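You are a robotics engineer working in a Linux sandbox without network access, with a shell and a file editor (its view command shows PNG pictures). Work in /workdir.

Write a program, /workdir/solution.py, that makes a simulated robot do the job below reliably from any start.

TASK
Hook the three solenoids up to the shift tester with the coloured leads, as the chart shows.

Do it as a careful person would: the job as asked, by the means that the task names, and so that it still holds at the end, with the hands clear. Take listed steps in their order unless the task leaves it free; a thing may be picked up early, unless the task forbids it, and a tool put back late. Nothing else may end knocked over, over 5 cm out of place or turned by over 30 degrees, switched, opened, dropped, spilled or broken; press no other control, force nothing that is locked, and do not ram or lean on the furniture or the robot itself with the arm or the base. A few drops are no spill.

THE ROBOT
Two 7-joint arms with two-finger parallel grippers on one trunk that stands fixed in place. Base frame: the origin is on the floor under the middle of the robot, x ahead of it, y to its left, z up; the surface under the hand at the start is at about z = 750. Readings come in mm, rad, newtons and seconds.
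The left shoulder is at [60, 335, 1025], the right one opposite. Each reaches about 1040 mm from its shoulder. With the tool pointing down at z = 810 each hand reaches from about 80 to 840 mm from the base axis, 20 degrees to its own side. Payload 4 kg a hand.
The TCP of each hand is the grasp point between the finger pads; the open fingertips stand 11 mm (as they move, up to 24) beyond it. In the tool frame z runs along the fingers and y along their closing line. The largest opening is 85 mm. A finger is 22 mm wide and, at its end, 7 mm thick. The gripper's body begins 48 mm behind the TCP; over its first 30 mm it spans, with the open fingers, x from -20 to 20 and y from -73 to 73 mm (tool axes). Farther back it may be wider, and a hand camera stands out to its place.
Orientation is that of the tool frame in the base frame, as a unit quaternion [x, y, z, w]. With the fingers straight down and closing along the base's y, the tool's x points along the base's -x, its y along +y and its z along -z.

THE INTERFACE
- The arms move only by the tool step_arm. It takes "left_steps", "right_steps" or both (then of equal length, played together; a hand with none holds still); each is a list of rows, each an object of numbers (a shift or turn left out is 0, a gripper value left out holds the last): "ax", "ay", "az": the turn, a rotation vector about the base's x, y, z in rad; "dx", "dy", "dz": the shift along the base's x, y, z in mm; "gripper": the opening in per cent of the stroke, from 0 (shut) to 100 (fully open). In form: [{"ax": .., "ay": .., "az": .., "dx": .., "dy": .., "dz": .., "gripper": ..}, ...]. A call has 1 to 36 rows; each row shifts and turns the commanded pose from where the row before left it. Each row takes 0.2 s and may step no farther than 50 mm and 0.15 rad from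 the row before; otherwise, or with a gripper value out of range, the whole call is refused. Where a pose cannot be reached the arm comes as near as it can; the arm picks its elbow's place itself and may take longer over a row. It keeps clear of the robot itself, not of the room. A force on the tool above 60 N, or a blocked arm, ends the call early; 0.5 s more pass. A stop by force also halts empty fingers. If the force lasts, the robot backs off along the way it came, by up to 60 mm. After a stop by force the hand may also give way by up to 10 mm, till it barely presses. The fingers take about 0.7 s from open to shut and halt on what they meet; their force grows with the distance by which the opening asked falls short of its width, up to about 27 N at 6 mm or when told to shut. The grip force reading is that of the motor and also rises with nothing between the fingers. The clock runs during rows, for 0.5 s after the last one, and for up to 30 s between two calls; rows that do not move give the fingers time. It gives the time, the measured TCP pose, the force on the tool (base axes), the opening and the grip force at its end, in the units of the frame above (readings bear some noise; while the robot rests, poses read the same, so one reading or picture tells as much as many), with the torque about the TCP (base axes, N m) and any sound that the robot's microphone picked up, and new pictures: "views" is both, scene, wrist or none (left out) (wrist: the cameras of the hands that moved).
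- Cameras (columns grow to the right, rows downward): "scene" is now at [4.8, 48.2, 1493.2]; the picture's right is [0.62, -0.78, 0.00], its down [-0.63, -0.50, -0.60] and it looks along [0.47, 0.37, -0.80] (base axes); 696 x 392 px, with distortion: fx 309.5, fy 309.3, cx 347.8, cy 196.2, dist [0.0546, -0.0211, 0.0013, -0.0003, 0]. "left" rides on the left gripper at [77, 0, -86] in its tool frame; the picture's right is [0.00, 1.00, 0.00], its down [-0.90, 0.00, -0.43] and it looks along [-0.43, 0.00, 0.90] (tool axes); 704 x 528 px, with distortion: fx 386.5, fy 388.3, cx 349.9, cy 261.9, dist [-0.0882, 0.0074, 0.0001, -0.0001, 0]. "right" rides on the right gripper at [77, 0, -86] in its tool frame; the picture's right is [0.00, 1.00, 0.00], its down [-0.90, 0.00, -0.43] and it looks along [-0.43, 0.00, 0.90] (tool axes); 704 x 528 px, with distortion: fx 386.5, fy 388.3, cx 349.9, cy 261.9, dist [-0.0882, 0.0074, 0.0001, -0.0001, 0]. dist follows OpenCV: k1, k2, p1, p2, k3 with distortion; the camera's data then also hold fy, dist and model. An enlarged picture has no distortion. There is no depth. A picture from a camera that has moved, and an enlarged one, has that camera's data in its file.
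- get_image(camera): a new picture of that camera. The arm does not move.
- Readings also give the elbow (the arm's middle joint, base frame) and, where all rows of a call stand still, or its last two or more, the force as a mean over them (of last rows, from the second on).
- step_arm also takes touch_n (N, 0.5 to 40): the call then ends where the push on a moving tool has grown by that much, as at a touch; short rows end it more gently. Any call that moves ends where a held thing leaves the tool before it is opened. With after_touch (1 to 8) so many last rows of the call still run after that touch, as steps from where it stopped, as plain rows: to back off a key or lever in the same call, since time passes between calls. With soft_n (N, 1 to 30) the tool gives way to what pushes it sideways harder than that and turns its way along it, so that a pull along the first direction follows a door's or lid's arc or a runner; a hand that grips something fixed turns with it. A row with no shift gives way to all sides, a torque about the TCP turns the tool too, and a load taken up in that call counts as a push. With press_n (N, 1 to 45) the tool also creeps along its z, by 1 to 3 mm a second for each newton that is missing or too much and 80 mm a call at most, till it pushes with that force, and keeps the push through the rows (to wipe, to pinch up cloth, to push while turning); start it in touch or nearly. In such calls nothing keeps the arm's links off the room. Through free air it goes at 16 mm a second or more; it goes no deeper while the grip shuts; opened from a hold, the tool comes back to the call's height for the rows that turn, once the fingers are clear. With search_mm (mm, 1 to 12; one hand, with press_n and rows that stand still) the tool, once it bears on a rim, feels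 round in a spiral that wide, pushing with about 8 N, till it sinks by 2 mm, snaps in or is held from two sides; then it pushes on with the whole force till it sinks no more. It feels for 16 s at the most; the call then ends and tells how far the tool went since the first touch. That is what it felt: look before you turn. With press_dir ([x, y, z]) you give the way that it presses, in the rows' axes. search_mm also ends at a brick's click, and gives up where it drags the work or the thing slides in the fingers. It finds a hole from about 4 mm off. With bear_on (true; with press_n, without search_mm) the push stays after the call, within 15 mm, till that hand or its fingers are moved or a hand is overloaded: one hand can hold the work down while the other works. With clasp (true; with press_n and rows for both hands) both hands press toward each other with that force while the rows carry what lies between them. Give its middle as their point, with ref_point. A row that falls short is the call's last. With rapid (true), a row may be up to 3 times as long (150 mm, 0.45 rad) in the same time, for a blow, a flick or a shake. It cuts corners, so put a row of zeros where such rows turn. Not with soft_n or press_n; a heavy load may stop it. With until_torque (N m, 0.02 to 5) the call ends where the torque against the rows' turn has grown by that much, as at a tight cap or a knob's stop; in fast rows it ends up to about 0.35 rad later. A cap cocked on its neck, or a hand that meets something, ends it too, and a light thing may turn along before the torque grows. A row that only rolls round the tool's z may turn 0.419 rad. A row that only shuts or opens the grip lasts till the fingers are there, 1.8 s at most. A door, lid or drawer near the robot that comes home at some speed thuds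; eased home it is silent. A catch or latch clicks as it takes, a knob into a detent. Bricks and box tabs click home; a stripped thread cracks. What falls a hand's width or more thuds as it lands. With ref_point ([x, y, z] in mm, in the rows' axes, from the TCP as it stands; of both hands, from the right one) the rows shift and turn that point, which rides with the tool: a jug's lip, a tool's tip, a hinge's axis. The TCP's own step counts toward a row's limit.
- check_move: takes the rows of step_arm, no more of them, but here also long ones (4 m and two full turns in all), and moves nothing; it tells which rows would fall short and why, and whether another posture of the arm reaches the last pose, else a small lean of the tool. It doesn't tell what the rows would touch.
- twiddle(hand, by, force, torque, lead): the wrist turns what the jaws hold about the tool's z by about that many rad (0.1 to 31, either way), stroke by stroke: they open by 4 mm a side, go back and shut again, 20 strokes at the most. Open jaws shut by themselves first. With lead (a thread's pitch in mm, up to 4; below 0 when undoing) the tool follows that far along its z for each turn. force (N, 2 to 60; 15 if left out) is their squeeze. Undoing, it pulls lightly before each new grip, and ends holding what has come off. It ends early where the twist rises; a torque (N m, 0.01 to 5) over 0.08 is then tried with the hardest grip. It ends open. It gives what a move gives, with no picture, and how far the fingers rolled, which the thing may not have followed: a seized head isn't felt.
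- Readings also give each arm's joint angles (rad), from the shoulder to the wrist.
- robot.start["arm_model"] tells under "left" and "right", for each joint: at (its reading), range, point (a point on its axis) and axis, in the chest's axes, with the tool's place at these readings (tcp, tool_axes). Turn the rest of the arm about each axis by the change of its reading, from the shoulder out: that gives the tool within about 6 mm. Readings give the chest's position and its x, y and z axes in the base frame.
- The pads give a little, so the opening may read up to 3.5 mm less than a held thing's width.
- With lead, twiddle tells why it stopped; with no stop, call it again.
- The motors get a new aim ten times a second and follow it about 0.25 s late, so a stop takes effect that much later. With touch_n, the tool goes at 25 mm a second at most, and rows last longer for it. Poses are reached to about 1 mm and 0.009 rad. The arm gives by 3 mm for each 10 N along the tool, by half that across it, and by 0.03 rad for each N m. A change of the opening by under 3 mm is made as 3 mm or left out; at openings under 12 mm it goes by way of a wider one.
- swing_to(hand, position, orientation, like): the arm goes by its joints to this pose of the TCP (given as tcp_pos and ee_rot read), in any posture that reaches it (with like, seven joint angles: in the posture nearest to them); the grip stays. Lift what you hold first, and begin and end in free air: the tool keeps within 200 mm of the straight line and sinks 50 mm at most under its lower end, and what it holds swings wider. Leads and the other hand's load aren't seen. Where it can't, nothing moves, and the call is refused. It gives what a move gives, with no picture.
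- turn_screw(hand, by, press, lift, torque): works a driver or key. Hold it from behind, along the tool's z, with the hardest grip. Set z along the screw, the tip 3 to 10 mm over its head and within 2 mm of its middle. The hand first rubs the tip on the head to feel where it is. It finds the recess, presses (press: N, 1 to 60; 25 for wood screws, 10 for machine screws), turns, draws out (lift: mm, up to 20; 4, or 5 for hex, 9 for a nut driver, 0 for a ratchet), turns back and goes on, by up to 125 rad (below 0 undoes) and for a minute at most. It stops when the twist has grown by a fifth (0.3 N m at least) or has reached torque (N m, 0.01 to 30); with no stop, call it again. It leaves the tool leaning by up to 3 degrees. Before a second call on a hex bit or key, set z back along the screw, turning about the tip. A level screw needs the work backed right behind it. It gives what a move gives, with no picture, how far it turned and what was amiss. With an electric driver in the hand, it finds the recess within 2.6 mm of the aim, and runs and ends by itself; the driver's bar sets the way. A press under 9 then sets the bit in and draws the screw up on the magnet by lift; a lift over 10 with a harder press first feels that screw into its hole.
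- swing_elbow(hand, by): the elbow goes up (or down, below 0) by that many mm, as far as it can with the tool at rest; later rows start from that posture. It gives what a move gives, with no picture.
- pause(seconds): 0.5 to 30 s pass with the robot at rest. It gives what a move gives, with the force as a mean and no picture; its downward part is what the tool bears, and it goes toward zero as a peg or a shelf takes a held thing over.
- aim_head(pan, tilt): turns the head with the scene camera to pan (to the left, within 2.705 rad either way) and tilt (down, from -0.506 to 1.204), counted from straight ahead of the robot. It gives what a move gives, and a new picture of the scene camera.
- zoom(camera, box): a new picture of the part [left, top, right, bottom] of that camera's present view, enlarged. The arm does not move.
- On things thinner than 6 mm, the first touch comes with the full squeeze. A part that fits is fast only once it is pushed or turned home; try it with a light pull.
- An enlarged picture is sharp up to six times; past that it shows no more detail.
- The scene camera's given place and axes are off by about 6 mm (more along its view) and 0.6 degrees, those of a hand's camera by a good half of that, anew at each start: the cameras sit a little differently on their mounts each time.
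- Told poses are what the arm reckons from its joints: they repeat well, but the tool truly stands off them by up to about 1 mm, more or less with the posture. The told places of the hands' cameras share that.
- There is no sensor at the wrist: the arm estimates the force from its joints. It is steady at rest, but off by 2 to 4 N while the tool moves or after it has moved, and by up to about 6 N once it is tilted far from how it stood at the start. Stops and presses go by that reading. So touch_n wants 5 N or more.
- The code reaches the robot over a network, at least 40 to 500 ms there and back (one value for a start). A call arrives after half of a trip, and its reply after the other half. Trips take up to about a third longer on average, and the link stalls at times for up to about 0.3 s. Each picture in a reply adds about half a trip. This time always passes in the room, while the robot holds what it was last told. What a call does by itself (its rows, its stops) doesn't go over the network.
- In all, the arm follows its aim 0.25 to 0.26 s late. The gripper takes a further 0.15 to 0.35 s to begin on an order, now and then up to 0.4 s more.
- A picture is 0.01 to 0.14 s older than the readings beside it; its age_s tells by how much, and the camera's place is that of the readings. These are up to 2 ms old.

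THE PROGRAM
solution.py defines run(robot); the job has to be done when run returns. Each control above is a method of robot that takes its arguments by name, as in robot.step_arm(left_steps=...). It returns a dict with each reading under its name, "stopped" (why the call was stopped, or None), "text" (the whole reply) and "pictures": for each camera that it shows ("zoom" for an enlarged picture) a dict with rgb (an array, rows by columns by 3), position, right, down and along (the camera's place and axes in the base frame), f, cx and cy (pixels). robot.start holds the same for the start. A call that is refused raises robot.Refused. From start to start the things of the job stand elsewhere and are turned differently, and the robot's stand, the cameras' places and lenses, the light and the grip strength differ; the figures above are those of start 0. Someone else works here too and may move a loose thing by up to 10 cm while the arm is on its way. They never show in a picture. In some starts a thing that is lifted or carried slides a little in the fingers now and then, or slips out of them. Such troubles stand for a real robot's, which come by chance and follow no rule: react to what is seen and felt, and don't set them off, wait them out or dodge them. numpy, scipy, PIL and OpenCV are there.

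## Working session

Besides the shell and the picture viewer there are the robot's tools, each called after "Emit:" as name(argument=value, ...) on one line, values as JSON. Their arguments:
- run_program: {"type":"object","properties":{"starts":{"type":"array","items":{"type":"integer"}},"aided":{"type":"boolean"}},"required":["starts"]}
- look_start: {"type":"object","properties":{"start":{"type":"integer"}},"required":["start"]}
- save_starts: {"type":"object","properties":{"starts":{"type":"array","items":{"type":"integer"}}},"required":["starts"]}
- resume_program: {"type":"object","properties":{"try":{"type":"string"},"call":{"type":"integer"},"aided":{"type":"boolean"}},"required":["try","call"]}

Start 0 reads:
time: 0.0
left_tcp_pos: [412.6, 468.0, 1140.4]
left_ee_rot: [-0.001, 1.0, -0.001, 0.002]
left_force: [0.0, 0.0, 0.0]
left_torque: [0.0, 0.0, 0.0]
left_gripper_width: 85.0
left_finger_force: 0.1
left_joint angles: [0.082, 0.157, 0.565, 1.405, -0.087, 1.602, -2.667]
left_elbow: [128.9, 330.9, 1440.0]
right_tcp_pos: [369.7, 68.8, 1048.8]
right_ee_rot: [0.0, 1.0, 0.0, 0.0]
right_force: [0.0, 0.0, 0.0]
right_torque: [0.0, 0.0, 0.0]
right_gripper_width: 85.0
right_finger_force: 0.1
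right_joint angles: [0.92, 0.476, 0.023, 1.222, -0.01, 1.443, 2.243]
right_elbow: [181.0, -179.0, 1399.1]
chest position: [0.0, 0.1, 1024.7]
chest axes: [[1.0, 0.0004, 0.0], [-0.0004, 1.0, 0.0], [0.0, 0.0, 1.0]]
head pan, tilt: [0.67, 0.925]
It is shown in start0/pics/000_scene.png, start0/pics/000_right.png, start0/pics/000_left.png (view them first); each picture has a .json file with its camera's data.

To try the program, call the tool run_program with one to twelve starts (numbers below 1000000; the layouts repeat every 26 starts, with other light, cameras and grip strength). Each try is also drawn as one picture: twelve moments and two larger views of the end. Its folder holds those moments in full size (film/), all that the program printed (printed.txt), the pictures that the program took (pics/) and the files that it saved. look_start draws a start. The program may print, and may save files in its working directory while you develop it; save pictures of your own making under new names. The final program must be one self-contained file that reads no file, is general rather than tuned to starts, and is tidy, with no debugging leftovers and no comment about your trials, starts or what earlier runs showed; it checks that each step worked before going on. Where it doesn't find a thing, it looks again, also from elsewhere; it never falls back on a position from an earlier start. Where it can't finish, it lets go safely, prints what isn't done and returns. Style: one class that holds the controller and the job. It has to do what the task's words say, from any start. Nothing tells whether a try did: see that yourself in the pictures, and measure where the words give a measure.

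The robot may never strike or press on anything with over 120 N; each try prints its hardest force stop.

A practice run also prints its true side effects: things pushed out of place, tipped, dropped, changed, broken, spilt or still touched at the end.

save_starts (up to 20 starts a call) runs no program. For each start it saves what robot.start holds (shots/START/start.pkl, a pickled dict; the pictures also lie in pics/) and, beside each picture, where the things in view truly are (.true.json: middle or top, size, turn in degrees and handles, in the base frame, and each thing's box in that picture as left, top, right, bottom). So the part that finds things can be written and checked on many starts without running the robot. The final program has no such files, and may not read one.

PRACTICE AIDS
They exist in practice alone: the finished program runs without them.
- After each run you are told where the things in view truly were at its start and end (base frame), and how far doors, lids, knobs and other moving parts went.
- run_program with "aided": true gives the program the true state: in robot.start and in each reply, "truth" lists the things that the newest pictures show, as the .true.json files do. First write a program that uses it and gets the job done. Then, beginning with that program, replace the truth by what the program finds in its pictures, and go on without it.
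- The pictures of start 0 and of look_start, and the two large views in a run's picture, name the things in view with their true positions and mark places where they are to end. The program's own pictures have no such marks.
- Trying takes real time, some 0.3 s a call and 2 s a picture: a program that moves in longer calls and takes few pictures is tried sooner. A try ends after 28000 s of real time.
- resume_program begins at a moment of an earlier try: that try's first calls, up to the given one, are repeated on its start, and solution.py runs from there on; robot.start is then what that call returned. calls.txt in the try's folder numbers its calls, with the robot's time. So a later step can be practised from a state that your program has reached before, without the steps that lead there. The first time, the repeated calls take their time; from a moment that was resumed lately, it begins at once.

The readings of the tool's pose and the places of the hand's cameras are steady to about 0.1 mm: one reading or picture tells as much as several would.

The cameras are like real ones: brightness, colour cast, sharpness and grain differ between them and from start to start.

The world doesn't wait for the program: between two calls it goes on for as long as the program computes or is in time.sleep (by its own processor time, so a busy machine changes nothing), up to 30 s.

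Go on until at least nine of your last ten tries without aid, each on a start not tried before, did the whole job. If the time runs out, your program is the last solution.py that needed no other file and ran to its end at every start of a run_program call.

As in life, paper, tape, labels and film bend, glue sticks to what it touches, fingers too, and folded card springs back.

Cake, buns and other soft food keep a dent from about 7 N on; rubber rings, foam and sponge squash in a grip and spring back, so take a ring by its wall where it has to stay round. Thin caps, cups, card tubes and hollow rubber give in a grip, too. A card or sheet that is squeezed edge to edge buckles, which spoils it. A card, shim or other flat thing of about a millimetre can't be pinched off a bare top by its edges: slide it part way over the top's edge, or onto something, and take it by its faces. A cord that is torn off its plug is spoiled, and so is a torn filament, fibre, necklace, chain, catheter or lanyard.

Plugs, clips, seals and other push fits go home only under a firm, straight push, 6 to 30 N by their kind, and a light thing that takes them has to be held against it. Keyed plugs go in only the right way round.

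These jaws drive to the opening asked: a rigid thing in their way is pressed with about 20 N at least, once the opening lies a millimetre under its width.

```bash
cd /workdir; ls -laR . | head -50; cat start0/pics/*.json; nproc; python3 -V; pip list 2>/dev/null | head -50
```

```text
.:
total 16
drwxr-xr-x  4 agent agent 4096 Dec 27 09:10 .
drwxr-xr-x 22 root  root  4096 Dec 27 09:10 ..
drwxr-xr-x  2 agent agent 4096 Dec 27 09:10 pics
drwxr-xr-x  3 agent agent 4096 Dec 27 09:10 start0

./pics:
total 8
drwxr-xr-x 2 agent agent 4096 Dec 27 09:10 .
drwxr-xr-x 4 agent agent 4096 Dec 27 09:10 ..

./start0:
total 12
drwxr-xr-x 3 agent agent 4096 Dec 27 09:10 .
drwxr-xr-x 4 agent agent 4096 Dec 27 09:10 ..
drwxr-xr-x 2 agent agent 4096 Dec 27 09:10 pics

./start0/pics:
total 1444
drwxr-xr-x 2 agent agent   4096 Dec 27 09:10 .
drwxr-xr-x 3 agent agent   4096 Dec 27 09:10 ..
-rw-r--r-- 1 agent agent    270 Jan  1  1970 000_left.json
-rw-r--r-- 1 agent agent 487008 Jan  1  1970 000_left.png
-rw-r--r-- 1 agent agent    268 Jan  1  1970 000_right.json
-rw-r--r-- 1 agent agent 515468 Jan  1  1970 000_right.png
-rw-r--r-- 1 agent agent    271 Jan  1  1970 000_scene.json
-rw-r--r-- 1 agent agent 452918 Jan  1  1970 000_scene.png
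{"position": [335.7, 468.3, 1226.1], "right": [-0.0014, 1.0, -0.0007], "down": [0.9009, 0.0015, 0.4341], "along": [0.4341, 0.0, -0.9009], "f": 386.5, "cx": 349.9, "cy": 261.9, "fy": 388.3, "dist": [-0.0882, 0.0074, 0.0001, -0.0001, 0], "model": "radial", "age_s": 0.128}{"position": [292.6, 69.1, 1135.8], "right": [-0.001, 1.0, 0.0009], "down": [0.902, 0.0005, 0.4316], "along": [0.4316, 0.0012, -0.902], "f": 386.5, "cx": 349.9, "cy": 261.9, "fy": 388.3, "dist": [-0.0882, 0.0074, 0.0001, -0.0001, 0], "model": "radial", "age_s": 0.118}{"position": [4.8, 48.2, 1493.2], "right": [0.6209, -0.7839, 0.0], "down": [-0.6263, -0.4961, -0.6013], "along": [0.4713, 0.3734, -0.799], "f": 309.5, "cx": 347.8, "cy": 196.2, "fy": 309.3, "dist": [0.0546, -0.0211, 0.0013, -0.0003, 0], "model": "radial", "age_s": 0.111}2
Python 3.13.15
```

View /workdir/start0/pics/000_scene.png

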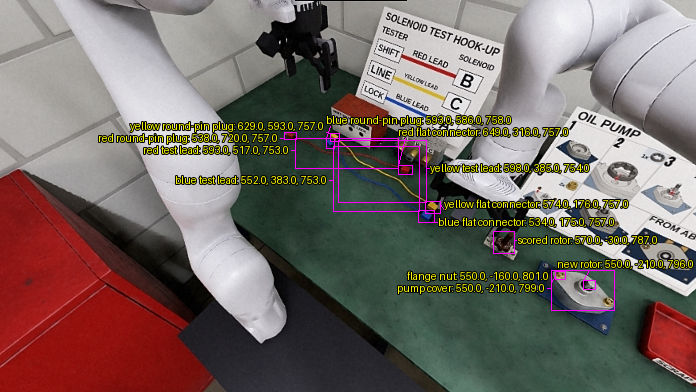

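View /workdir/start0/pics/000_right.png

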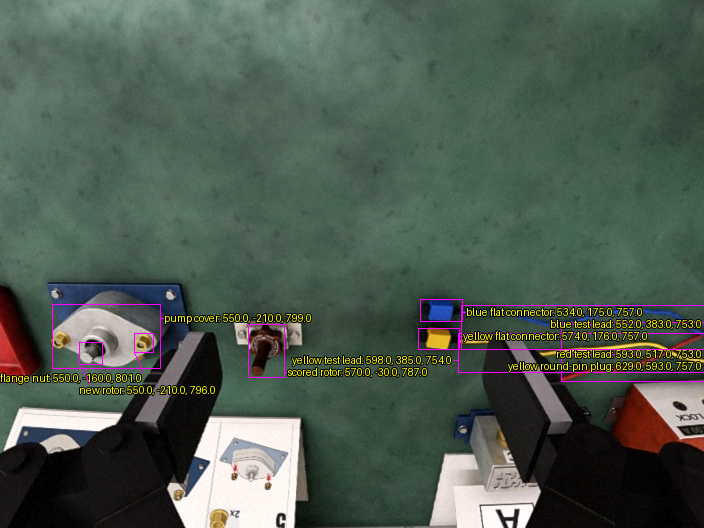

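View /workdir/start0/pics/000_left.png

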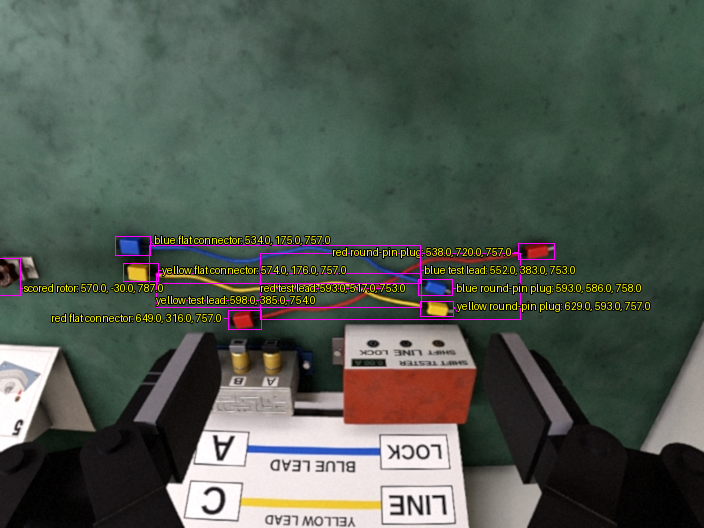

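Emit:
save_starts(starts=[0,1,2,3,4,5,6,7,8,9,10,11,12,13,14,15,16,17,18,19])

```text
shots/0: start.pkl, pics/000_scene.true.json, pics/000_right.true.json, pics/000_left.true.json
shots/1: start.pkl, pics/000_scene.true.json, pics/000_right.true.json, pics/000_left.true.json
shots/2: start.pkl, pics/000_scene.true.json, pics/000_right.true.json, pics/000_left.true.json
shots/3: start.pkl, pics/000_scene.true.json, pics/000_right.true.json, pics/000_left.true.json
shots/4: start.pkl, pics/000_scene.true.json, pics/000_right.true.json, pics/000_left.true.json
shots/5: start.pkl, pics/000_scene.true.json, pics/000_right.true.json, pics/000_left.true.json
shots/6: start.pkl, pics/000_scene.true.json, pics/000_right.true.json, pics/000_left.true.json
shots/7: start.pkl, pics/000_scene.true.json, pics/000_right.true.json, pics/000_left.true.json
shots/8: start.pkl, pics/000_scene.true.json, pics/000_right.true.json, pics/000_left.true.json
shots/9: start.pkl, pics/000_scene.true.json, pics/000_right.true.json, pics/000_left.true.json
shots/10: start.pkl, pics/000_scene.true.json, pics/000_right.true.json, pics/000_left.true.json
shots/11: start.pkl, pics/000_scene.true.json, pics/000_right.true.json, pics/000_left.true.json
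shots/12: start.pkl, pics/000_scene.true.json, pics/000_right.true.json, pics/000_left.true.json
shots/13: start.pkl, pics/000_scene.true.json, pics/000_right.true.json, pics/000_left.true.json
shots/14: start.pkl, pics/000_scene.true.json, pics/000_right.true.json, pics/000_left.true.json
shots/15: start.pkl, pics/000_scene.true.json, pics/000_right.true.json, pics/000_left.true.json
shots/16: start.pkl, pics/000_scene.true.json, pics/000_right.true.json, pics/000_left.true.json
shots/17: start.pkl, pics/000_scene.true.json, pics/000_right.true.json, pics/000_left.true.json
shots/18: start.pkl, pics/000_scene.true.json, pics/000_right.true.json, pics/000_left.true.json
shots/19: start.pkl, pics/000_scene.true.json, pics/000_right.true.json, pics/000_left.true.json
```

Emit:
look_start(start=1)

```text
time: 0.0
left_tcp_pos: [295.5, 455.9, 1107.0]
left_ee_rot: [0.0, 1.0, -0.001, 0.0]
left_force: [0.0, 0.0, 0.0]
left_torque: [0.0, 0.0, 0.0]
left_gripper_width: 85.1
left_finger_force: 0.1
left_joint angles: [-0.838, -0.106, -0.295, 1.756, -0.033, 1.487, -2.595]
left_elbow: [25.0, 299.1, 1443.1]
right_tcp_pos: [376.0, 15.2, 1010.4]
right_ee_rot: [0.0, 1.0, 0.0, 0.0]
right_force: [0.0, 0.0, 0.0]
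right_torque: [0.0, 0.0, 0.0]
right_gripper_width: 85.1
right_finger_force: 0.0
right_joint angles: [0.798, 0.408, -0.042, 1.456, 0.017, 1.276, 2.299]
right_elbow: [181.0, -214.1, 1411.0]
chest position: [-0.0, 0.2, 1024.9]
chest axes: [[1.0, 0.0004, 0.0], [-0.0004, 1.0, 0.0], [0.0, 0.0, 1.0]]
head pan, tilt: [0.534, 0.812]
pictures: runs/002_start1/pics/000_scene.png, runs/002_start1/pics/000_right.png, runs/002_start1/pics/000_left.png
```

Emit:
save_starts(starts=[20,21,22,23,24,25])

```text
shots/20: start.pkl, pics/000_scene.true.json, pics/000_right.true.json, pics/000_left.true.json
shots/21: start.pkl, pics/000_scene.true.json, pics/000_right.true.json, pics/000_left.true.json
shots/22: start.pkl, pics/000_scene.true.json, pics/000_right.true.json, pics/000_left.true.json
shots/23: start.pkl, pics/000_scene.true.json, pics/000_right.true.json, pics/000_left.true.json
shots/24: start.pkl, pics/000_scene.true.json, pics/000_right.true.json, pics/000_left.true.json
shots/25: start.pkl, pics/000_scene.true.json, pics/000_right.true.json, pics/000_left.true.json
```

```bash
cd /workdir; ls shots/0 shots/0/pics; cat shots/0/pics/000_left.true.json; echo; python3 -c "
import pickle
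d=pickle.load(open('shots/0/start.pkl','rb'))
for k,v in d.items():
    if k=='pictures':
        for c,p in v.items(): print(c,{a:(b if a!='rgb' else b.shape) for a,b in p.items()})
    else: print(k,repr(v))
"; python3 -c "import cv2,scipy,numpy,PIL;print(cv2.__version__,scipy.__version__,numpy.__version__,PIL.__version__)"; fc-list | head; python3 -c "import matplotlib"; free -g
```

```text
shots/0:
pics
start.pkl

shots/0/pics:
000_left.json
000_left.png
000_left.true.json
000_right.json
000_right.png
000_right.true.json
000_scene.json
000_scene.png
000_scene.true.json
{"time_s": 0.0, "things": [{"name": "red test lead", "centre": [593.0, 517.0, 753.0], "corners": [[543.0, 698.0, 757.0], [645.0, 337.0, 757.0], [645.0, 337.0, 757.0], [543.0, 698.0, 757.0]], "top_z": 757.0, "box": [260, 253, 520, 319]}, {"name": "red round-pin plug", "centre": [538.0, 720.0, 757.0], "size": [15.0, 15.0, 48.0], "yaw": 12.0, "tilt": 90, "foot_top_z": [750.0, 765.0], "box": [518, 243, 554, 259]}, {"name": "red flat connector", "centre": [649.0, 316.0, 757.0], "size": [20.0, 15.0, 47.0], "yaw": -168.0, "tilt": 90, "foot_top_z": [750.0, 765.0], "box": [228, 310, 261, 329]}, {"name": "yellow test lead", "centre": [598.0, 385.0, 754.0], "corners": [[576.0, 197.0, 757.0], [576.0, 197.0, 757.0], [625.0, 572.0, 757.0], [625.0, 572.0, 757.0]], "top_z": 757.0, "box": [156, 273, 421, 307]}, {"name": "yellow round-pin plug", "centre": [629.0, 593.0, 757.0], "size": [15.0, 15.0, 48.0], "yaw": -10.0, "tilt": 90, "foot_top_z": [750.0, 765.0], "box": [420, 301, 453, 316]}, {"name": "yellow flat connector", "centre": [574.0, 176.0, 757.0], "size": [20.0, 15.0, 47.0], "yaw": 173.0, "tilt": 90, "foot_top_z": [750.0, 765.0], "box": [123, 263, 158, 281]}, {"name": "blue test lead", "centre": [552.0, 383.0,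 753.0], "corners": [[535.0, 196.0, 758.0], [535.0, 196.0, 758.0], [587.0, 566.0, 758.0], [587.0, 566.0, 758.0]], "top_z": 758.0, "box": [149, 245, 420, 283]}, {"name": "blue round-pin plug", "centre": [593.0, 586.0, 758.0], "size": [15.0, 15.0, 48.0], "yaw": -18.0, "tilt": 90, "foot_top_z": [750.0, 765.0], "box": [418, 279, 452, 295]}, {"name": "blue flat connector", "centre": [534.0, 175.0, 757.0], "size": [20.0, 15.0, 47.0], "yaw": 176.0, "tilt": 90, "foot_top_z": [750.0, 765.0], "box": [115, 236, 150, 255]}, {"name": "scored rotor", "centre": [570.0, -30.0, 787.0], "size": [39.0, 43.0, 66.0], "yaw": -90.0, "tilt": 0, "foot_top_z": [754.0, 820.0], "box": [-23, 258, 20, 295]}, {"name": "flange nut", "centre": [550.0, -160.0, 801.0], "size": [17.0, 17.0, 11.0], "yaw": -90.0, "tilt": 0, "foot_top_z": [795.0, 806.0]}, {"name": "pump cover", "centre": [550.0, -210.0, 799.0], "size": [126.0, 80.0, 25.0], "yaw": -90.0, "tilt": 0, "foot_top_z": [786.0, 811.0]}, {"name": "new rotor", "centre": [550.0, -210.0, 796.0], "size": [39.0, 43.0, 66.0], "yaw": -90.0, "tilt": 0, "foot_top_z": [763.0, 829.0]}]}
stopped None
text 'time: 0.0\nleft_tcp_pos: [412.6, 468.0, 1140.4]\nleft_ee_rot: [-0.001, 1.0, -0.001, 0.002]\nleft_force: [0.0, 0.0, 0.0]\nleft_torque: [0.0, 0.0, 0.0]\nleft_gripper_width: 85.0\nleft_finger_force: 0.1\nleft_joint angles: [0.082, 0.157, 0.565, 1.405, -0.087, 1.602, -2.667]\nleft_elbow: [128.9, 330.9, 1440.0]\nright_tcp_pos: [369.7, 68.8, 1048.8]\nright_ee_rot: [0.0, 1.0, 0.0, 0.0]\nright_force: [0.0, 0.0, 0.0]\nright_torque: [0.0, 0.0, 0.0]\nright_gripper_width: 85.0\nright_finger_force: 0.1\nright_joint angles: [0.92, 0.476, 0.023, 1.222, -0.01, 1.443, 2.243]\nright_elbow: [181.0, -179.0, 1399.1]\nchest position: [0.0, 0.1, 1024.7]\nchest axes: [[1.0, 0.0004, 0.0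], [-0.0004, 1.0, 0.0], [0.0, 0.0, 1.0]]\nhead pan, tilt: [0.67, 0.925]'
time 0.0
left_tcp_pos [412.6, 468.0, 1140.4]
left_ee_rot [-0.001, 1.0, -0.001, 0.002]
left_force [0.0, 0.0, 0.0]
left_torque [0.0, 0.0, 0.0]
left_gripper_width 85.0
left_finger_force 0.1
left_joint angles [0.082, 0.157, 0.565, 1.405, -0.087, 1.602, -2.667]
left_elbow [128.9, 330.9, 1440.0]
right_tcp_pos [369.7, 68.8, 1048.8]
right_ee_rot [0.0, 1.0, 0.0, 0.0]
right_force [0.0, 0.0, 0.0]
right_torque [0.0, 0.0, 0.0]
right_gripper_width 85.0
right_finger_force 0.1
right_joint angles [0.92, 0.476, 0.023, 1.222, -0.01, 1.443, 2.243]
right_elbow [181.0, -179.0, 1399.1]
chest position [0.0, 0.1, 1024.7]
chest axes [[1.0, 0.0004, 0.0], [-0.0004, 1.0, 0.0], [0.0, 0.0, 1.0]]
head pan, tilt [0.67, 0.925]
scene {'position': array([   4.8,   48.2, 1493.2]), 'right': array([ 0.6209, -0.7839,  0.    ]), 'down': array([-0.6263, -0.4961, -0.6013]), 'along': array([ 0.4713,  0.3734, -0.799 ]), 'f': 309.5, 'cx': 347.8, 'cy': 196.2, 'fy': 309.3, 'dist': array([ 0.0546, -0.0211,  0.0013, -0.0003,  0.    ]), 'model': 'radial', 'age_s': 0.111, 'rgb': (392, 696, 3)}
right {'position': array([ 292.6,   69.1, 1135.8]), 'right': array([-1.e-03,  1.e+00,  9.e-04]), 'down': array([9.020e-01, 5.000e-04, 4.316e-01]), 'along': array([ 0.4316,  0.0012, -0.902 ]), 'f': 386.5, 'cx': 349.9, 'cy': 261.9, 'fy': 388.3, 'dist': array([-0.0882,  0.0074,  0.0001, -0.0001,  0.    ]), 'model': 'radial', 'age_s': 0.118, 'rgb': (528, 704, 3)}
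left {'position': array([ 335.7,  468.3, 1226.1]), 'right': array([-1.4e-03,  1.0e+00, -7.0e-04]), 'down': array([0.9009, 0.0015, 0.4341]), 'along': array([ 0.4341,  0.    , -0.9009]), 'f': 386.5, 'cx': 349.9, 'cy': 261.9, 'fy': 388.3, 'dist': array([-0.0882,  0.0074,  0.0001, -0.0001,  0.    ]), 'model': 'radial', 'age_s': 0.128, 'rgb': (528, 704, 3)}
arm_model {'left': {'at': [0.08203, 0.15673, 0.56566, 1.40429, -0.08692, 1.60239, -2.66704], 'range': [[-3.05433, 3.05433], [-2.19911, 2.19911], [-3.05433, 3.05433], [0.03491, 2.53073], [-3.05433, 3.05433], [-2.04204, 2.04204], [-3.05433, 3.05433]], 'point': [[60.0, 330.0, -128.4], [60.4, 335.4, 0.0], [93.7, 339.0, 207.8], [129.3, 330.7, 415.1], [317.5, 420.3, 421.6], [411.7, 468.6, 425.1], [412.3, 468.2, 257.7]], 'axis': [[0.0, 0.0, -1.0], [0.082, 0.9966, 0.0], [0.1556, -0.0128, 0.9877], [-0.4584, 0.8848, 0.0837], [0.8887, 0.4572, 0.0337], [-0.4574, 0.8893, -0.0031], [0.0033, -0.0018, -1.0]], 'slides': [False, False, False, False, False, False, False], 'tcp': [412.8, 467.9, 115.6], 'tool_axes': [[-1.0, -0.0006, -0.0033], [-0.0005, 1.0, -0.0018], [0.0033, -0.0018, -1.0]]}, 'right': {'at': [0.92066, 0.47665, 0.02217, 1.22208, -0.00977, 1.44286, 2.24222], 'range': [[-3.05433, 3.05433], [-2.19911, 2.19911], [-3.05433, 3.05433], [0.03491, 2.53073], [-3.05433, 3.05433], [-2.04204, 2.04204], [-3.05433, 3.05433]], 'point': [[60.0, -330.0, -128.4], [64.3, -333.3, 0.0], [127.8, -260.3, 186.9], [181.2, -179.5, 373.8], [304.8, -13.7, 347.2], [370.0, 68.7, 333.7], [369.9, 68.8, 166.2]], 'axis': [[0.0, 0.0, 1.0], [-0.796, 0.6053, 0.0], [-0.2777, -0.3652, -0.8886], [-0.7838, 0.6209, -0.0102], [-0.6169, -0.7767, 0.1275], [-0.7831, 0.6219, -0.0004], [-0.0004, 0.0002, 1.0]], 'slides': [False, False, False, False, False, False, False], 'tcp':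 [370.0, 68.8, 24.2], 'tool_axes': [[-1.0, -0.0002, -0.0004], [-0.0002, 1.0, -0.0002], [0.0004, -0.0002, -1.0]]}}
4.12.0 1.16.1 2.3.5 12.3.0
               total        used        free      shared  buff/cache   available
Mem:               3           0           3           0           0           3
Swap:              0           0           0bash: fc-list: command not found
Traceback (most recent call last):
  File "<string>", line 1, in <module>
    import matplotlib
ModuleNotFoundError: No module named 'matplotlib'
```

```bash
cd /workdir; mkdir -p tmp; cat > tmp/mont.py <<'E'
import cv2,numpy as np,sys
def mont(files,out,cols=3,scale=1.0,labels=None):
    ims=[cv2.imread(f) if isinstance(f,str) else f for f in files]
    ims=[cv2.resize(i,None,fx=scale,fy=scale,interpolation=cv2.INTER_AREA if scale<1 else cv2.INTER_CUBIC) for i in ims]
    h=max(i.shape[0] for i in ims);w=max(i.shape[1] for i in ims)
    rows=(len(ims)+cols-1)//cols
    M=np.zeros((rows*h,cols*w,3),np.uint8)
    for k,i in enumerate(ims):
        r,c=divmod(k,cols);M[r*h:r*h+i.shape[0],c*w:c*w+i.shape[1]]=i
        if labels: cv2.putText(M,str(labels[k]),(c*w+4,r*h+16),0,0.5,(0,255,255),1)
    cv2.imwrite(out,M)
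if __name__=='__main__':
    mont(sys.argv[4:],sys.argv[1],int(sys.argv[2]),float(sys.argv[3]),[f.split('/')[-1] for f in sys.argv[4:]])
E
python3 -c "
import sys;sys.path.insert(0,'tmp')
from mont import mont
mont([f'shots/{i}/pics/000_scene.png' for i in range(0,12)],'tmp/m1.png',3,0.9,list(range(12)))
mont([f'shots/{i}/pics/000_scene.png' for i in range(12,26)],'tmp/m2.png',3,0.9,list(range(12,26)))
"
python3 - <<'E'
import json,pickle,numpy as np
for s in range(26):
    d=pickle.load(open(f'/workdir/shots/{s}/start.pkl','rb'))
    T={}
    for c in ['scene','left','right']:
        for t in json.load(open(f'/workdir/shots/{s}/pics/000_{c}.true.json'))['things']: T[t['name']]=t
    print(s,d['left_tcp_pos'],d['right_tcp_pos'],d['head pan, tilt'])
    for col in ['red','yellow','blue']:
        print('    ',col,*[ (T[n]['centre'],T[n]['yaw'],T[n]['tilt']) if n in T else None for n in (col+' round-pin plug',col+' flat connector')])
    print('    ',[(n,T[n]['centre']) for n in T if n.split()[0] not in('red','yellow','blue')])
E
```

```text
0 [412.6, 468.0, 1140.4] [369.7, 68.8, 1048.8] [0.67, 0.925]
     red ([538.0, 720.0, 757.0], 12.0, 90) ([649.0, 316.0, 757.0], -168.0, 90)
     yellow ([629.0, 593.0, 757.0], -10.0, 90) ([574.0, 176.0, 757.0], 173.0, 90)
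     blue ([593.0, 586.0, 758.0], -18.0, 90) ([534.0, 175.0, 757.0], 176.0, 90)
     [('scored rotor', [570.0, -30.0, 787.0]), ('flange nut', [550.0, -160.0, 801.0]), ('pump cover', [550.0, -210.0, 799.0]), ('new rotor', [550.0, -210.0, 796.0])]
1 [295.5, 455.9, 1107.0] [376.0, 15.2, 1010.4] [0.534, 0.812]
     red ([650.0, 683.0, 757.0], -7.0, 90) ([602.0, 265.0, 757.0], 173.0, 90)
     yellow ([461.0, 635.0, 757.0], 5.0, 90) ([494.0, 215.0, 757.0], -175.0, 90)
     blue ([607.0, 650.0, 757.0], -7.0, 90) ([555.0, 232.0, 757.0], 173.0, 90)
     [('scored rotor', [570.0, -30.0, 787.0]), ('flange nut', [550.0, -160.0, 801.0]), ('pump cover', [550.0, -210.0, 799.0]), ('new rotor', [550.0, -210.0, 796.0])]
2 [453.7, 600.2, 1048.2] [375.8, 4.6, 1072.9] [0.489, 0.813]
     red ([640.0, 571.0, 757.0], -4.0, 90) ([608.0, 151.0, 757.0], 176.0, 90)
     yellow ([494.0, 660.0, 757.0], -6.0, 90) ([458.0, 242.0, 757.0], 175.0, 90)
     blue ([437.0, 521.0, 757.0], 15.0, 90) ([550.0, 116.0, 757.0], -165.0, 90)
     [('scored rotor', [570.0, -130.0, 787.0]), ('flange nut', [550.0, -260.0, 801.0])]
3 [357.7, 520.7, 1113.3] [375.6, 22.8, 1107.6] [0.819, 0.895]
     red ([601.0, 629.0, 757.0], -13.0, 90) ([491.0, 223.0, 758.0], 161.0, 89)
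     yellow ([540.0, 494.0, 757.0], -17.0, 90) ([513.0, 82.0, 757.0], 175.0, 90)
     blue ([689.0, 590.0, 757.0], -16.0, 90) ([571.0, 185.0, 757.0], 164.0, 90)
     [('scored rotor', [620.0, -130.0, 787.0])]
4 [514.4, 549.0, 1047.2] [373.3, 46.7, 1076.2] [0.346, 0.822]
     red ([544.0, 610.0, 757.0], -4.0, 90) ([557.0, 200.0, 757.0], 167.0, 90)
     yellow ([595.0, 665.0, 757.0], -10.0, 90) ([510.0, 255.0, 757.0], 164.0, 90)
     blue ([606.0, 455.0, 757.0], 3.0, 90) ([625.0, 34.0, 757.0], -177.0, 90)
     [('scored rotor', [570.0, -130.0, 787.0]), ('flange nut', [550.0, -260.0, 801.0])]
5 [311.8, 444.6, 1099.3] [376.1, 0.1, 1039.8] [0.52, 0.824]
     red ([601.0, 623.0, 757.0], 5.0, 90) ([608.0, 202.0, 758.0], 175.0, 89)
     yellow ([439.0, 656.0, 757.0], 6.0, 90) ([481.0, 237.0, 757.0], -174.0, 90)
     blue ([629.0, 444.0, 758.0], -4.0, 89) ([635.0, 24.0, 757.0], -179.0, 90)
     [('scored rotor', [570.0, -130.0, 787.0]), ('flange nut', [550.0, -260.0, 801.0]), ('pump cover', [550.0, -310.0, 799.0]), ('new rotor', [550.0, -310.0, 796.0])]
6 [399.7, 483.4, 1110.3] [516.1, -464.4, 1045.6] [0.469, 0.969]
     red ([634.0, 459.0, 757.0], -16.0, 90) ([592.0, 48.0, 757.0], 174.0, 90)
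     yellow ([581.0, 551.0, 757.0], 7.0, 90) ([635.0, 135.0, 757.0], -174.0, 90)
     blue ([522.0, 508.0, 757.0], 2.0, 90) ([536.0, 87.0, 757.0], -178.0, 90)
     [('scrap tray', [570.0, -510.0, 766.0]), ('pump cover', [550.0, -310.0, 799.0]), ('new rotor', [550.0, -310.0, 796.0]), ('flange nut', [550.0, -260.0, 801.0]), ('leaflet', [809.0, -310.0, 883.0]), ('scored rotor', [570.0, -130.0, 787.0])]
7 [375.9, 574.0, 1123.0] [376.3, 17.9, 1107.9] [0.456, 0.864]
     red ([610.0, 549.0, 757.0], 6.0, 90) ([655.0, 131.0, 757.0], -174.0, 90)
     yellow ([505.0, 602.0, 757.0], -21.0, 90) ([425.0, 191.0, 757.0], 169.0, 90)
     blue ([511.0, 529.0, 757.0], -4.0, 90) ([521.0, 109.0, 757.0], -177.0, 90)
     [('scored rotor', [570.0, -130.0, 787.0]), ('flange nut', [550.0, -260.0, 801.0])]
8 [312.4, 444.3, 1086.0] [375.6, 19.4, 1071.6] [0.492, 0.829]
     red ([627.0, 634.0, 757.0], 7.0, 90) ([683.0, 220.0, 757.0], -178.0, 90)
     yellow ([517.0, 621.0, 757.0], -8.0, 90) ([457.0, 205.0, 757.0], 172.0, 90)
     blue ([732.0, 658.0, 757.0], -2.0, 90) ([610.0, 261.0, 757.0], 151.0, 90)
     [('scored rotor', [620.0, -130.0, 787.0]), ('flange nut', [600.0, -260.0, 801.0])]
9 [388.5, 550.5, 1113.8] [371.5, 58.4, 1097.4] [0.536, 0.798]
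     red ([625.0, 588.0, 758.0], 11.0, 89) ([700.0, 173.0, 757.0], -170.0, 90)
     yellow ([459.0, 767.0, 757.0], 1.0, 90) ([466.0, 346.0, 757.0], -179.0, 90)
     blue ([667.0, 630.0, 757.0], -12.0, 90) ([577.0, 218.0, 757.0], 168.0, 90)
     [('scored rotor', [620.0, -30.0, 787.0]), ('flange nut', [600.0, -160.0, 801.0])]
10 [441.5, 497.7, 1084.3] [452.2, 83.0, 1073.9] [0.522, 0.81]
     red ([527.0, 617.0, 757.0], 5.0, 90) ([596.0, 232.0, 758.0], 160.0, 89)
     yellow ([629.0, 615.0, 757.0], -14.0, 90) ([532.0, 204.0, 757.0], 170.0, 90)
     blue ([559.0, 539.0, 758.0], 3.0, 90) ([662.0, 141.0, 757.0], -169.0, 90)
     [('scored rotor', [620.0, -130.0, 787.0])]
11 [430.6, 541.4, 1057.7] [519.7, -449.8, 1010.0] [0.717, 0.784]
     red ([583.0, 497.0, 757.0], 10.0, 90) ([659.0, 85.0, 757.0], -173.0, 90)
     yellow ([466.0, 590.0, 757.0], 0.0, 90) ([464.0, 168.0, 757.0], 180.0, 90)
     blue ([625.0, 600.0, 757.0], 0.0, 90) ([615.0, 182.0, 757.0], 175.0, 90)
     [('pump cover', [550.0, -310.0, 799.0]), ('scrap tray', [570.0, -510.0, 766.0]), ('new rotor', [550.0, -310.0, 796.0]), ('flange nut', [550.0, -260.0, 801.0]), ('leaflet', [809.0, -310.0, 883.0]), ('scored rotor', [570.0, -130.0, 787.0])]
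12 [485.6, 574.7, 1039.8] [518.2, -454.9, 1081.0] [0.333, 0.874]
     red ([643.0, 615.0, 757.0], 1.0, 90) ([652.0, 194.0, 757.0], -178.0, 90)
     yellow ([491.0, 506.0, 757.0], 1.0, 90) ([499.0, 85.0, 757.0], -179.0, 90)
     blue ([533.0, 489.0, 757.0], 3.0, 90) ([551.0, 69.0, 757.0], -177.0, 90)
     [('pump cover', [550.0, -310.0, 799.0]), ('new rotor', [550.0, -310.0, 796.0]), ('scrap tray', [570.0, -510.0, 766.0]), ('flange nut', [550.0, -260.0, 801.0]), ('leaflet', [809.0, -310.0, 883.0]), ('scored rotor', [570.0, -130.0, 787.0])]
13 [431.1, 448.2, 1126.8] [376.2, 2.4, 1118.5] [0.613, 0.885]
     red ([563.0, 627.0, 757.0], 1.0, 90) ([570.0, 206.0, 757.0], -179.0, 90)
     yellow ([482.0, 580.0, 757.0], -11.0, 90) ([403.0, 166.0, 757.0], 169.0, 90)
     blue ([544.0, 514.0, 757.0], -10.0, 90) ([473.0, 99.0, 757.0], 170.0, 90)
     [('scored rotor', [570.0, -130.0, 787.0]), ('flange nut', [550.0, -260.0, 801.0])]
14 [376.3, 501.5, 1140.0] [373.9, 36.7, 1105.2] [0.902, 0.984]
     red ([623.0, 624.0, 757.0], 7.0, 90) ([671.0, 206.0, 757.0], -173.0, 90)
     yellow ([483.0, 573.0, 757.0], 8.0, 90) ([538.0, 156.0, 758.0], -172.0, 89)
     blue ([608.0, 507.0, 757.0], -16.0, 90) ([489.0, 103.0, 757.0], 164.0, 90)
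     [('scored rotor', [620.0, -130.0, 787.0])]
15 [388.7, 491.8, 1139.9] [375.7, 1.0, 1072.5] [0.433, 0.86]
     red ([566.0, 632.0, 757.0], 8.0, 90) ([622.0, 215.0, 757.0], -172.0, 90)
     yellow ([506.0, 655.0, 757.0], -11.0, 90) ([425.0, 242.0, 757.0], 169.0, 90)
     blue ([555.0, 475.0, 757.0], -6.0, 90) ([514.0, 56.0, 757.0], 174.0, 90)
     [('scored rotor', [570.0, -130.0, 787.0]), ('flange nut', [550.0, -260.0, 801.0])]
16 [431.5, 454.5, 1139.5] [375.9, 28.7, 1010.1] [0.571, 0.852]
     red ([609.0, 622.0, 757.0], 5.0, 90) ([644.0, 202.0, 757.0], -175.0, 90)
     yellow ([465.0, 633.0, 757.0], 6.0, 90) ([510.0, 214.0, 757.0], -174.0, 90)
     blue ([563.0, 480.0, 757.0], 9.0, 90) ([558.0, 61.0, 757.0], 174.0, 90)
     [('scored rotor', [570.0, -130.0, 787.0]), ('flange nut', [550.0, -260.0, 801.0]), ('pump cover', [550.0, -310.0, 799.0]), ('new rotor', [550.0, -310.0, 796.0])]
17 [463.1, 593.2, 1061.8] [376.3, -10.2, 1080.9] [0.379, 0.833]
     red ([675.0, 464.0, 757.0], 9.0, 90) ([743.0, 48.0, 757.0], -171.0, 90)
     yellow ([442.0, 591.0, 757.0], 11.0, 90) ([525.0, 178.0, 757.0], -169.0, 90)
     blue ([593.0, 556.0, 757.0], 13.0, 90) ([687.0, 146.0, 757.0], -167.0, 90)
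     [('scored rotor', [620.0, -130.0, 787.0]), ('flange nut', [600.0, -260.0, 801.0])]
18 [384.5, 496.0, 1132.3] [369.3, 71.8, 1100.1] [0.972, 0.876]
     red ([633.0, 650.0, 757.0], -5.0, 90) ([595.0, 230.0, 757.0], 175.0, 90)
     yellow ([496.0, 581.0, 757.0], -21.0, 90) ([381.0, 176.0, 757.0], 172.0, 90)
     blue ([414.0, 636.0, 757.0], 13.0, 90) ([524.0, 232.0, 757.0], -165.0, 90)
     [('scored rotor', [570.0, -130.0, 787.0])]
19 [459.0, 617.5, 1073.3] [374.7, 33.2, 1009.9] [0.543, 0.848]
     red ([568.0, 511.0, 757.0], 4.0, 90) ([594.0, 90.0, 757.0], -176.0, 90)
     yellow ([517.0, 654.0, 757.0], -12.0, 90) ([432.0, 242.0, 757.0], 168.0, 90)
     blue ([665.0, 598.0, 757.0], -9.0, 90) ([618.0, 179.0, 757.0], 174.0, 90)
     [('scored rotor', [570.0, -130.0, 787.0]), ('flange nut', [550.0, -260.0, 801.0]), ('pump cover', [550.0, -310.0, 799.0]), ('new rotor', [550.0, -310.0, 796.0])]
20 [463.6, 592.7, 1040.0] [376.0, -10.1, 1093.1] [0.428, 0.85]
     red ([638.0, 478.0, 757.0], 13.0, 90) ([701.0, 62.0, 757.0], -172.0, 90)
     yellow ([533.0, 435.0, 757.0], 6.0, 90) ([577.0, 16.0, 757.0], -174.0, 90)
     blue ([584.0, 573.0, 757.0], 15.0, 90) ([677.0, 165.0, 757.0], -172.0, 90)
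     [('scored rotor', [620.0, -130.0, 787.0]), ('flange nut', [600.0, -260.0, 801.0])]
21 [475.4, 523.1, 1040.2] [373.5, 44.4, 1009.7] [0.44, 0.867]
     red ([577.0, 497.0, 757.0], -10.0, 90) ([610.0, 96.0, 757.0], 172.0, 90)
     yellow ([470.0, 630.0, 757.0], -8.0, 90) ([412.0, 213.0, 757.0], 172.0, 90)
     blue ([639.0, 580.0, 757.0], -12.0, 90) ([545.0, 170.0, 757.0], 167.0, 90)
     [('scored rotor', [570.0, -130.0, 787.0]), ('flange nut', [550.0, -260.0, 801.0])]
22 [414.8, 618.5, 1077.6] [375.6, 13.1, 1082.9] [0.436, 0.766]
     red ([678.0, 530.0, 757.0], -1.0, 90) ([670.0, 109.0, 757.0], 179.0, 90)
     yellow ([496.0, 587.0, 757.0], 0.0, 90) ([495.0, 165.0, 757.0], 180.0, 90)
     blue ([694.0, 641.0, 757.0], -13.0, 90) ([598.0, 231.0, 757.0], 167.0, 90)
     [('scored rotor', [620.0, -80.0, 787.0]), ('flange nut', [600.0, -210.0, 801.0])]
23 [401.6, 482.0, 1112.7] [376.3, 3.2, 1040.1] [0.529, 0.857]
     red ([592.0, 501.0, 757.0], 5.0, 90) ([663.0, 87.0, 757.0], -168.0, 90)
     yellow ([590.0, 572.0, 757.0], -16.0, 90) ([476.0, 171.0, 757.0], 156.0, 90)
     blue ([500.0, 532.0, 757.0], 3.0, 90) ([525.0, 114.0, 757.0], 178.0, 90)
     [('scored rotor', [570.0, -130.0, 787.0]), ('flange nut', [550.0, -260.0, 801.0]), ('pump cover', [550.0, -310.0, 799.0]), ('new rotor', [550.0, -310.0, 796.0])]
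24 [440.2, 446.2, 1114.2] [376.6, 0.3, 1064.5] [0.497, 0.806]
     red ([628.0, 485.0, 757.0], 19.0, 90) ([718.0, 77.0, 757.0], -169.0, 90)
     yellow ([621.0, 643.0, 757.0], -17.0, 90) ([500.0, 239.0, 757.0], 163.0, 90)
     blue ([558.0, 561.0, 757.0], 18.0, 90) ([687.0, 165.0, 757.0], -166.0, 90)
     [('scored rotor', [620.0, -130.0, 787.0]), ('flange nut', [600.0, -260.0, 801.0])]
25 [339.5, 500.1, 1138.3] [374.8, 30.9, 1065.0] [0.347, 0.855]
     red ([505.0, 611.0, 757.0], 10.0, 90) ([591.0, 200.0, 757.0], -171.0, 90)
     yellow ([459.0, 626.0, 757.0], 5.0, 90) ([492.0, 206.0, 757.0], -175.0, 90)
     blue ([553.0, 431.0, 758.0], 5.0, 90) ([641.0, 19.0, 757.0], -168.0, 90)
     [('scored rotor', [570.0, -130.0, 787.0]), ('flange nut', [550.0, -260.0, 801.0])]
```

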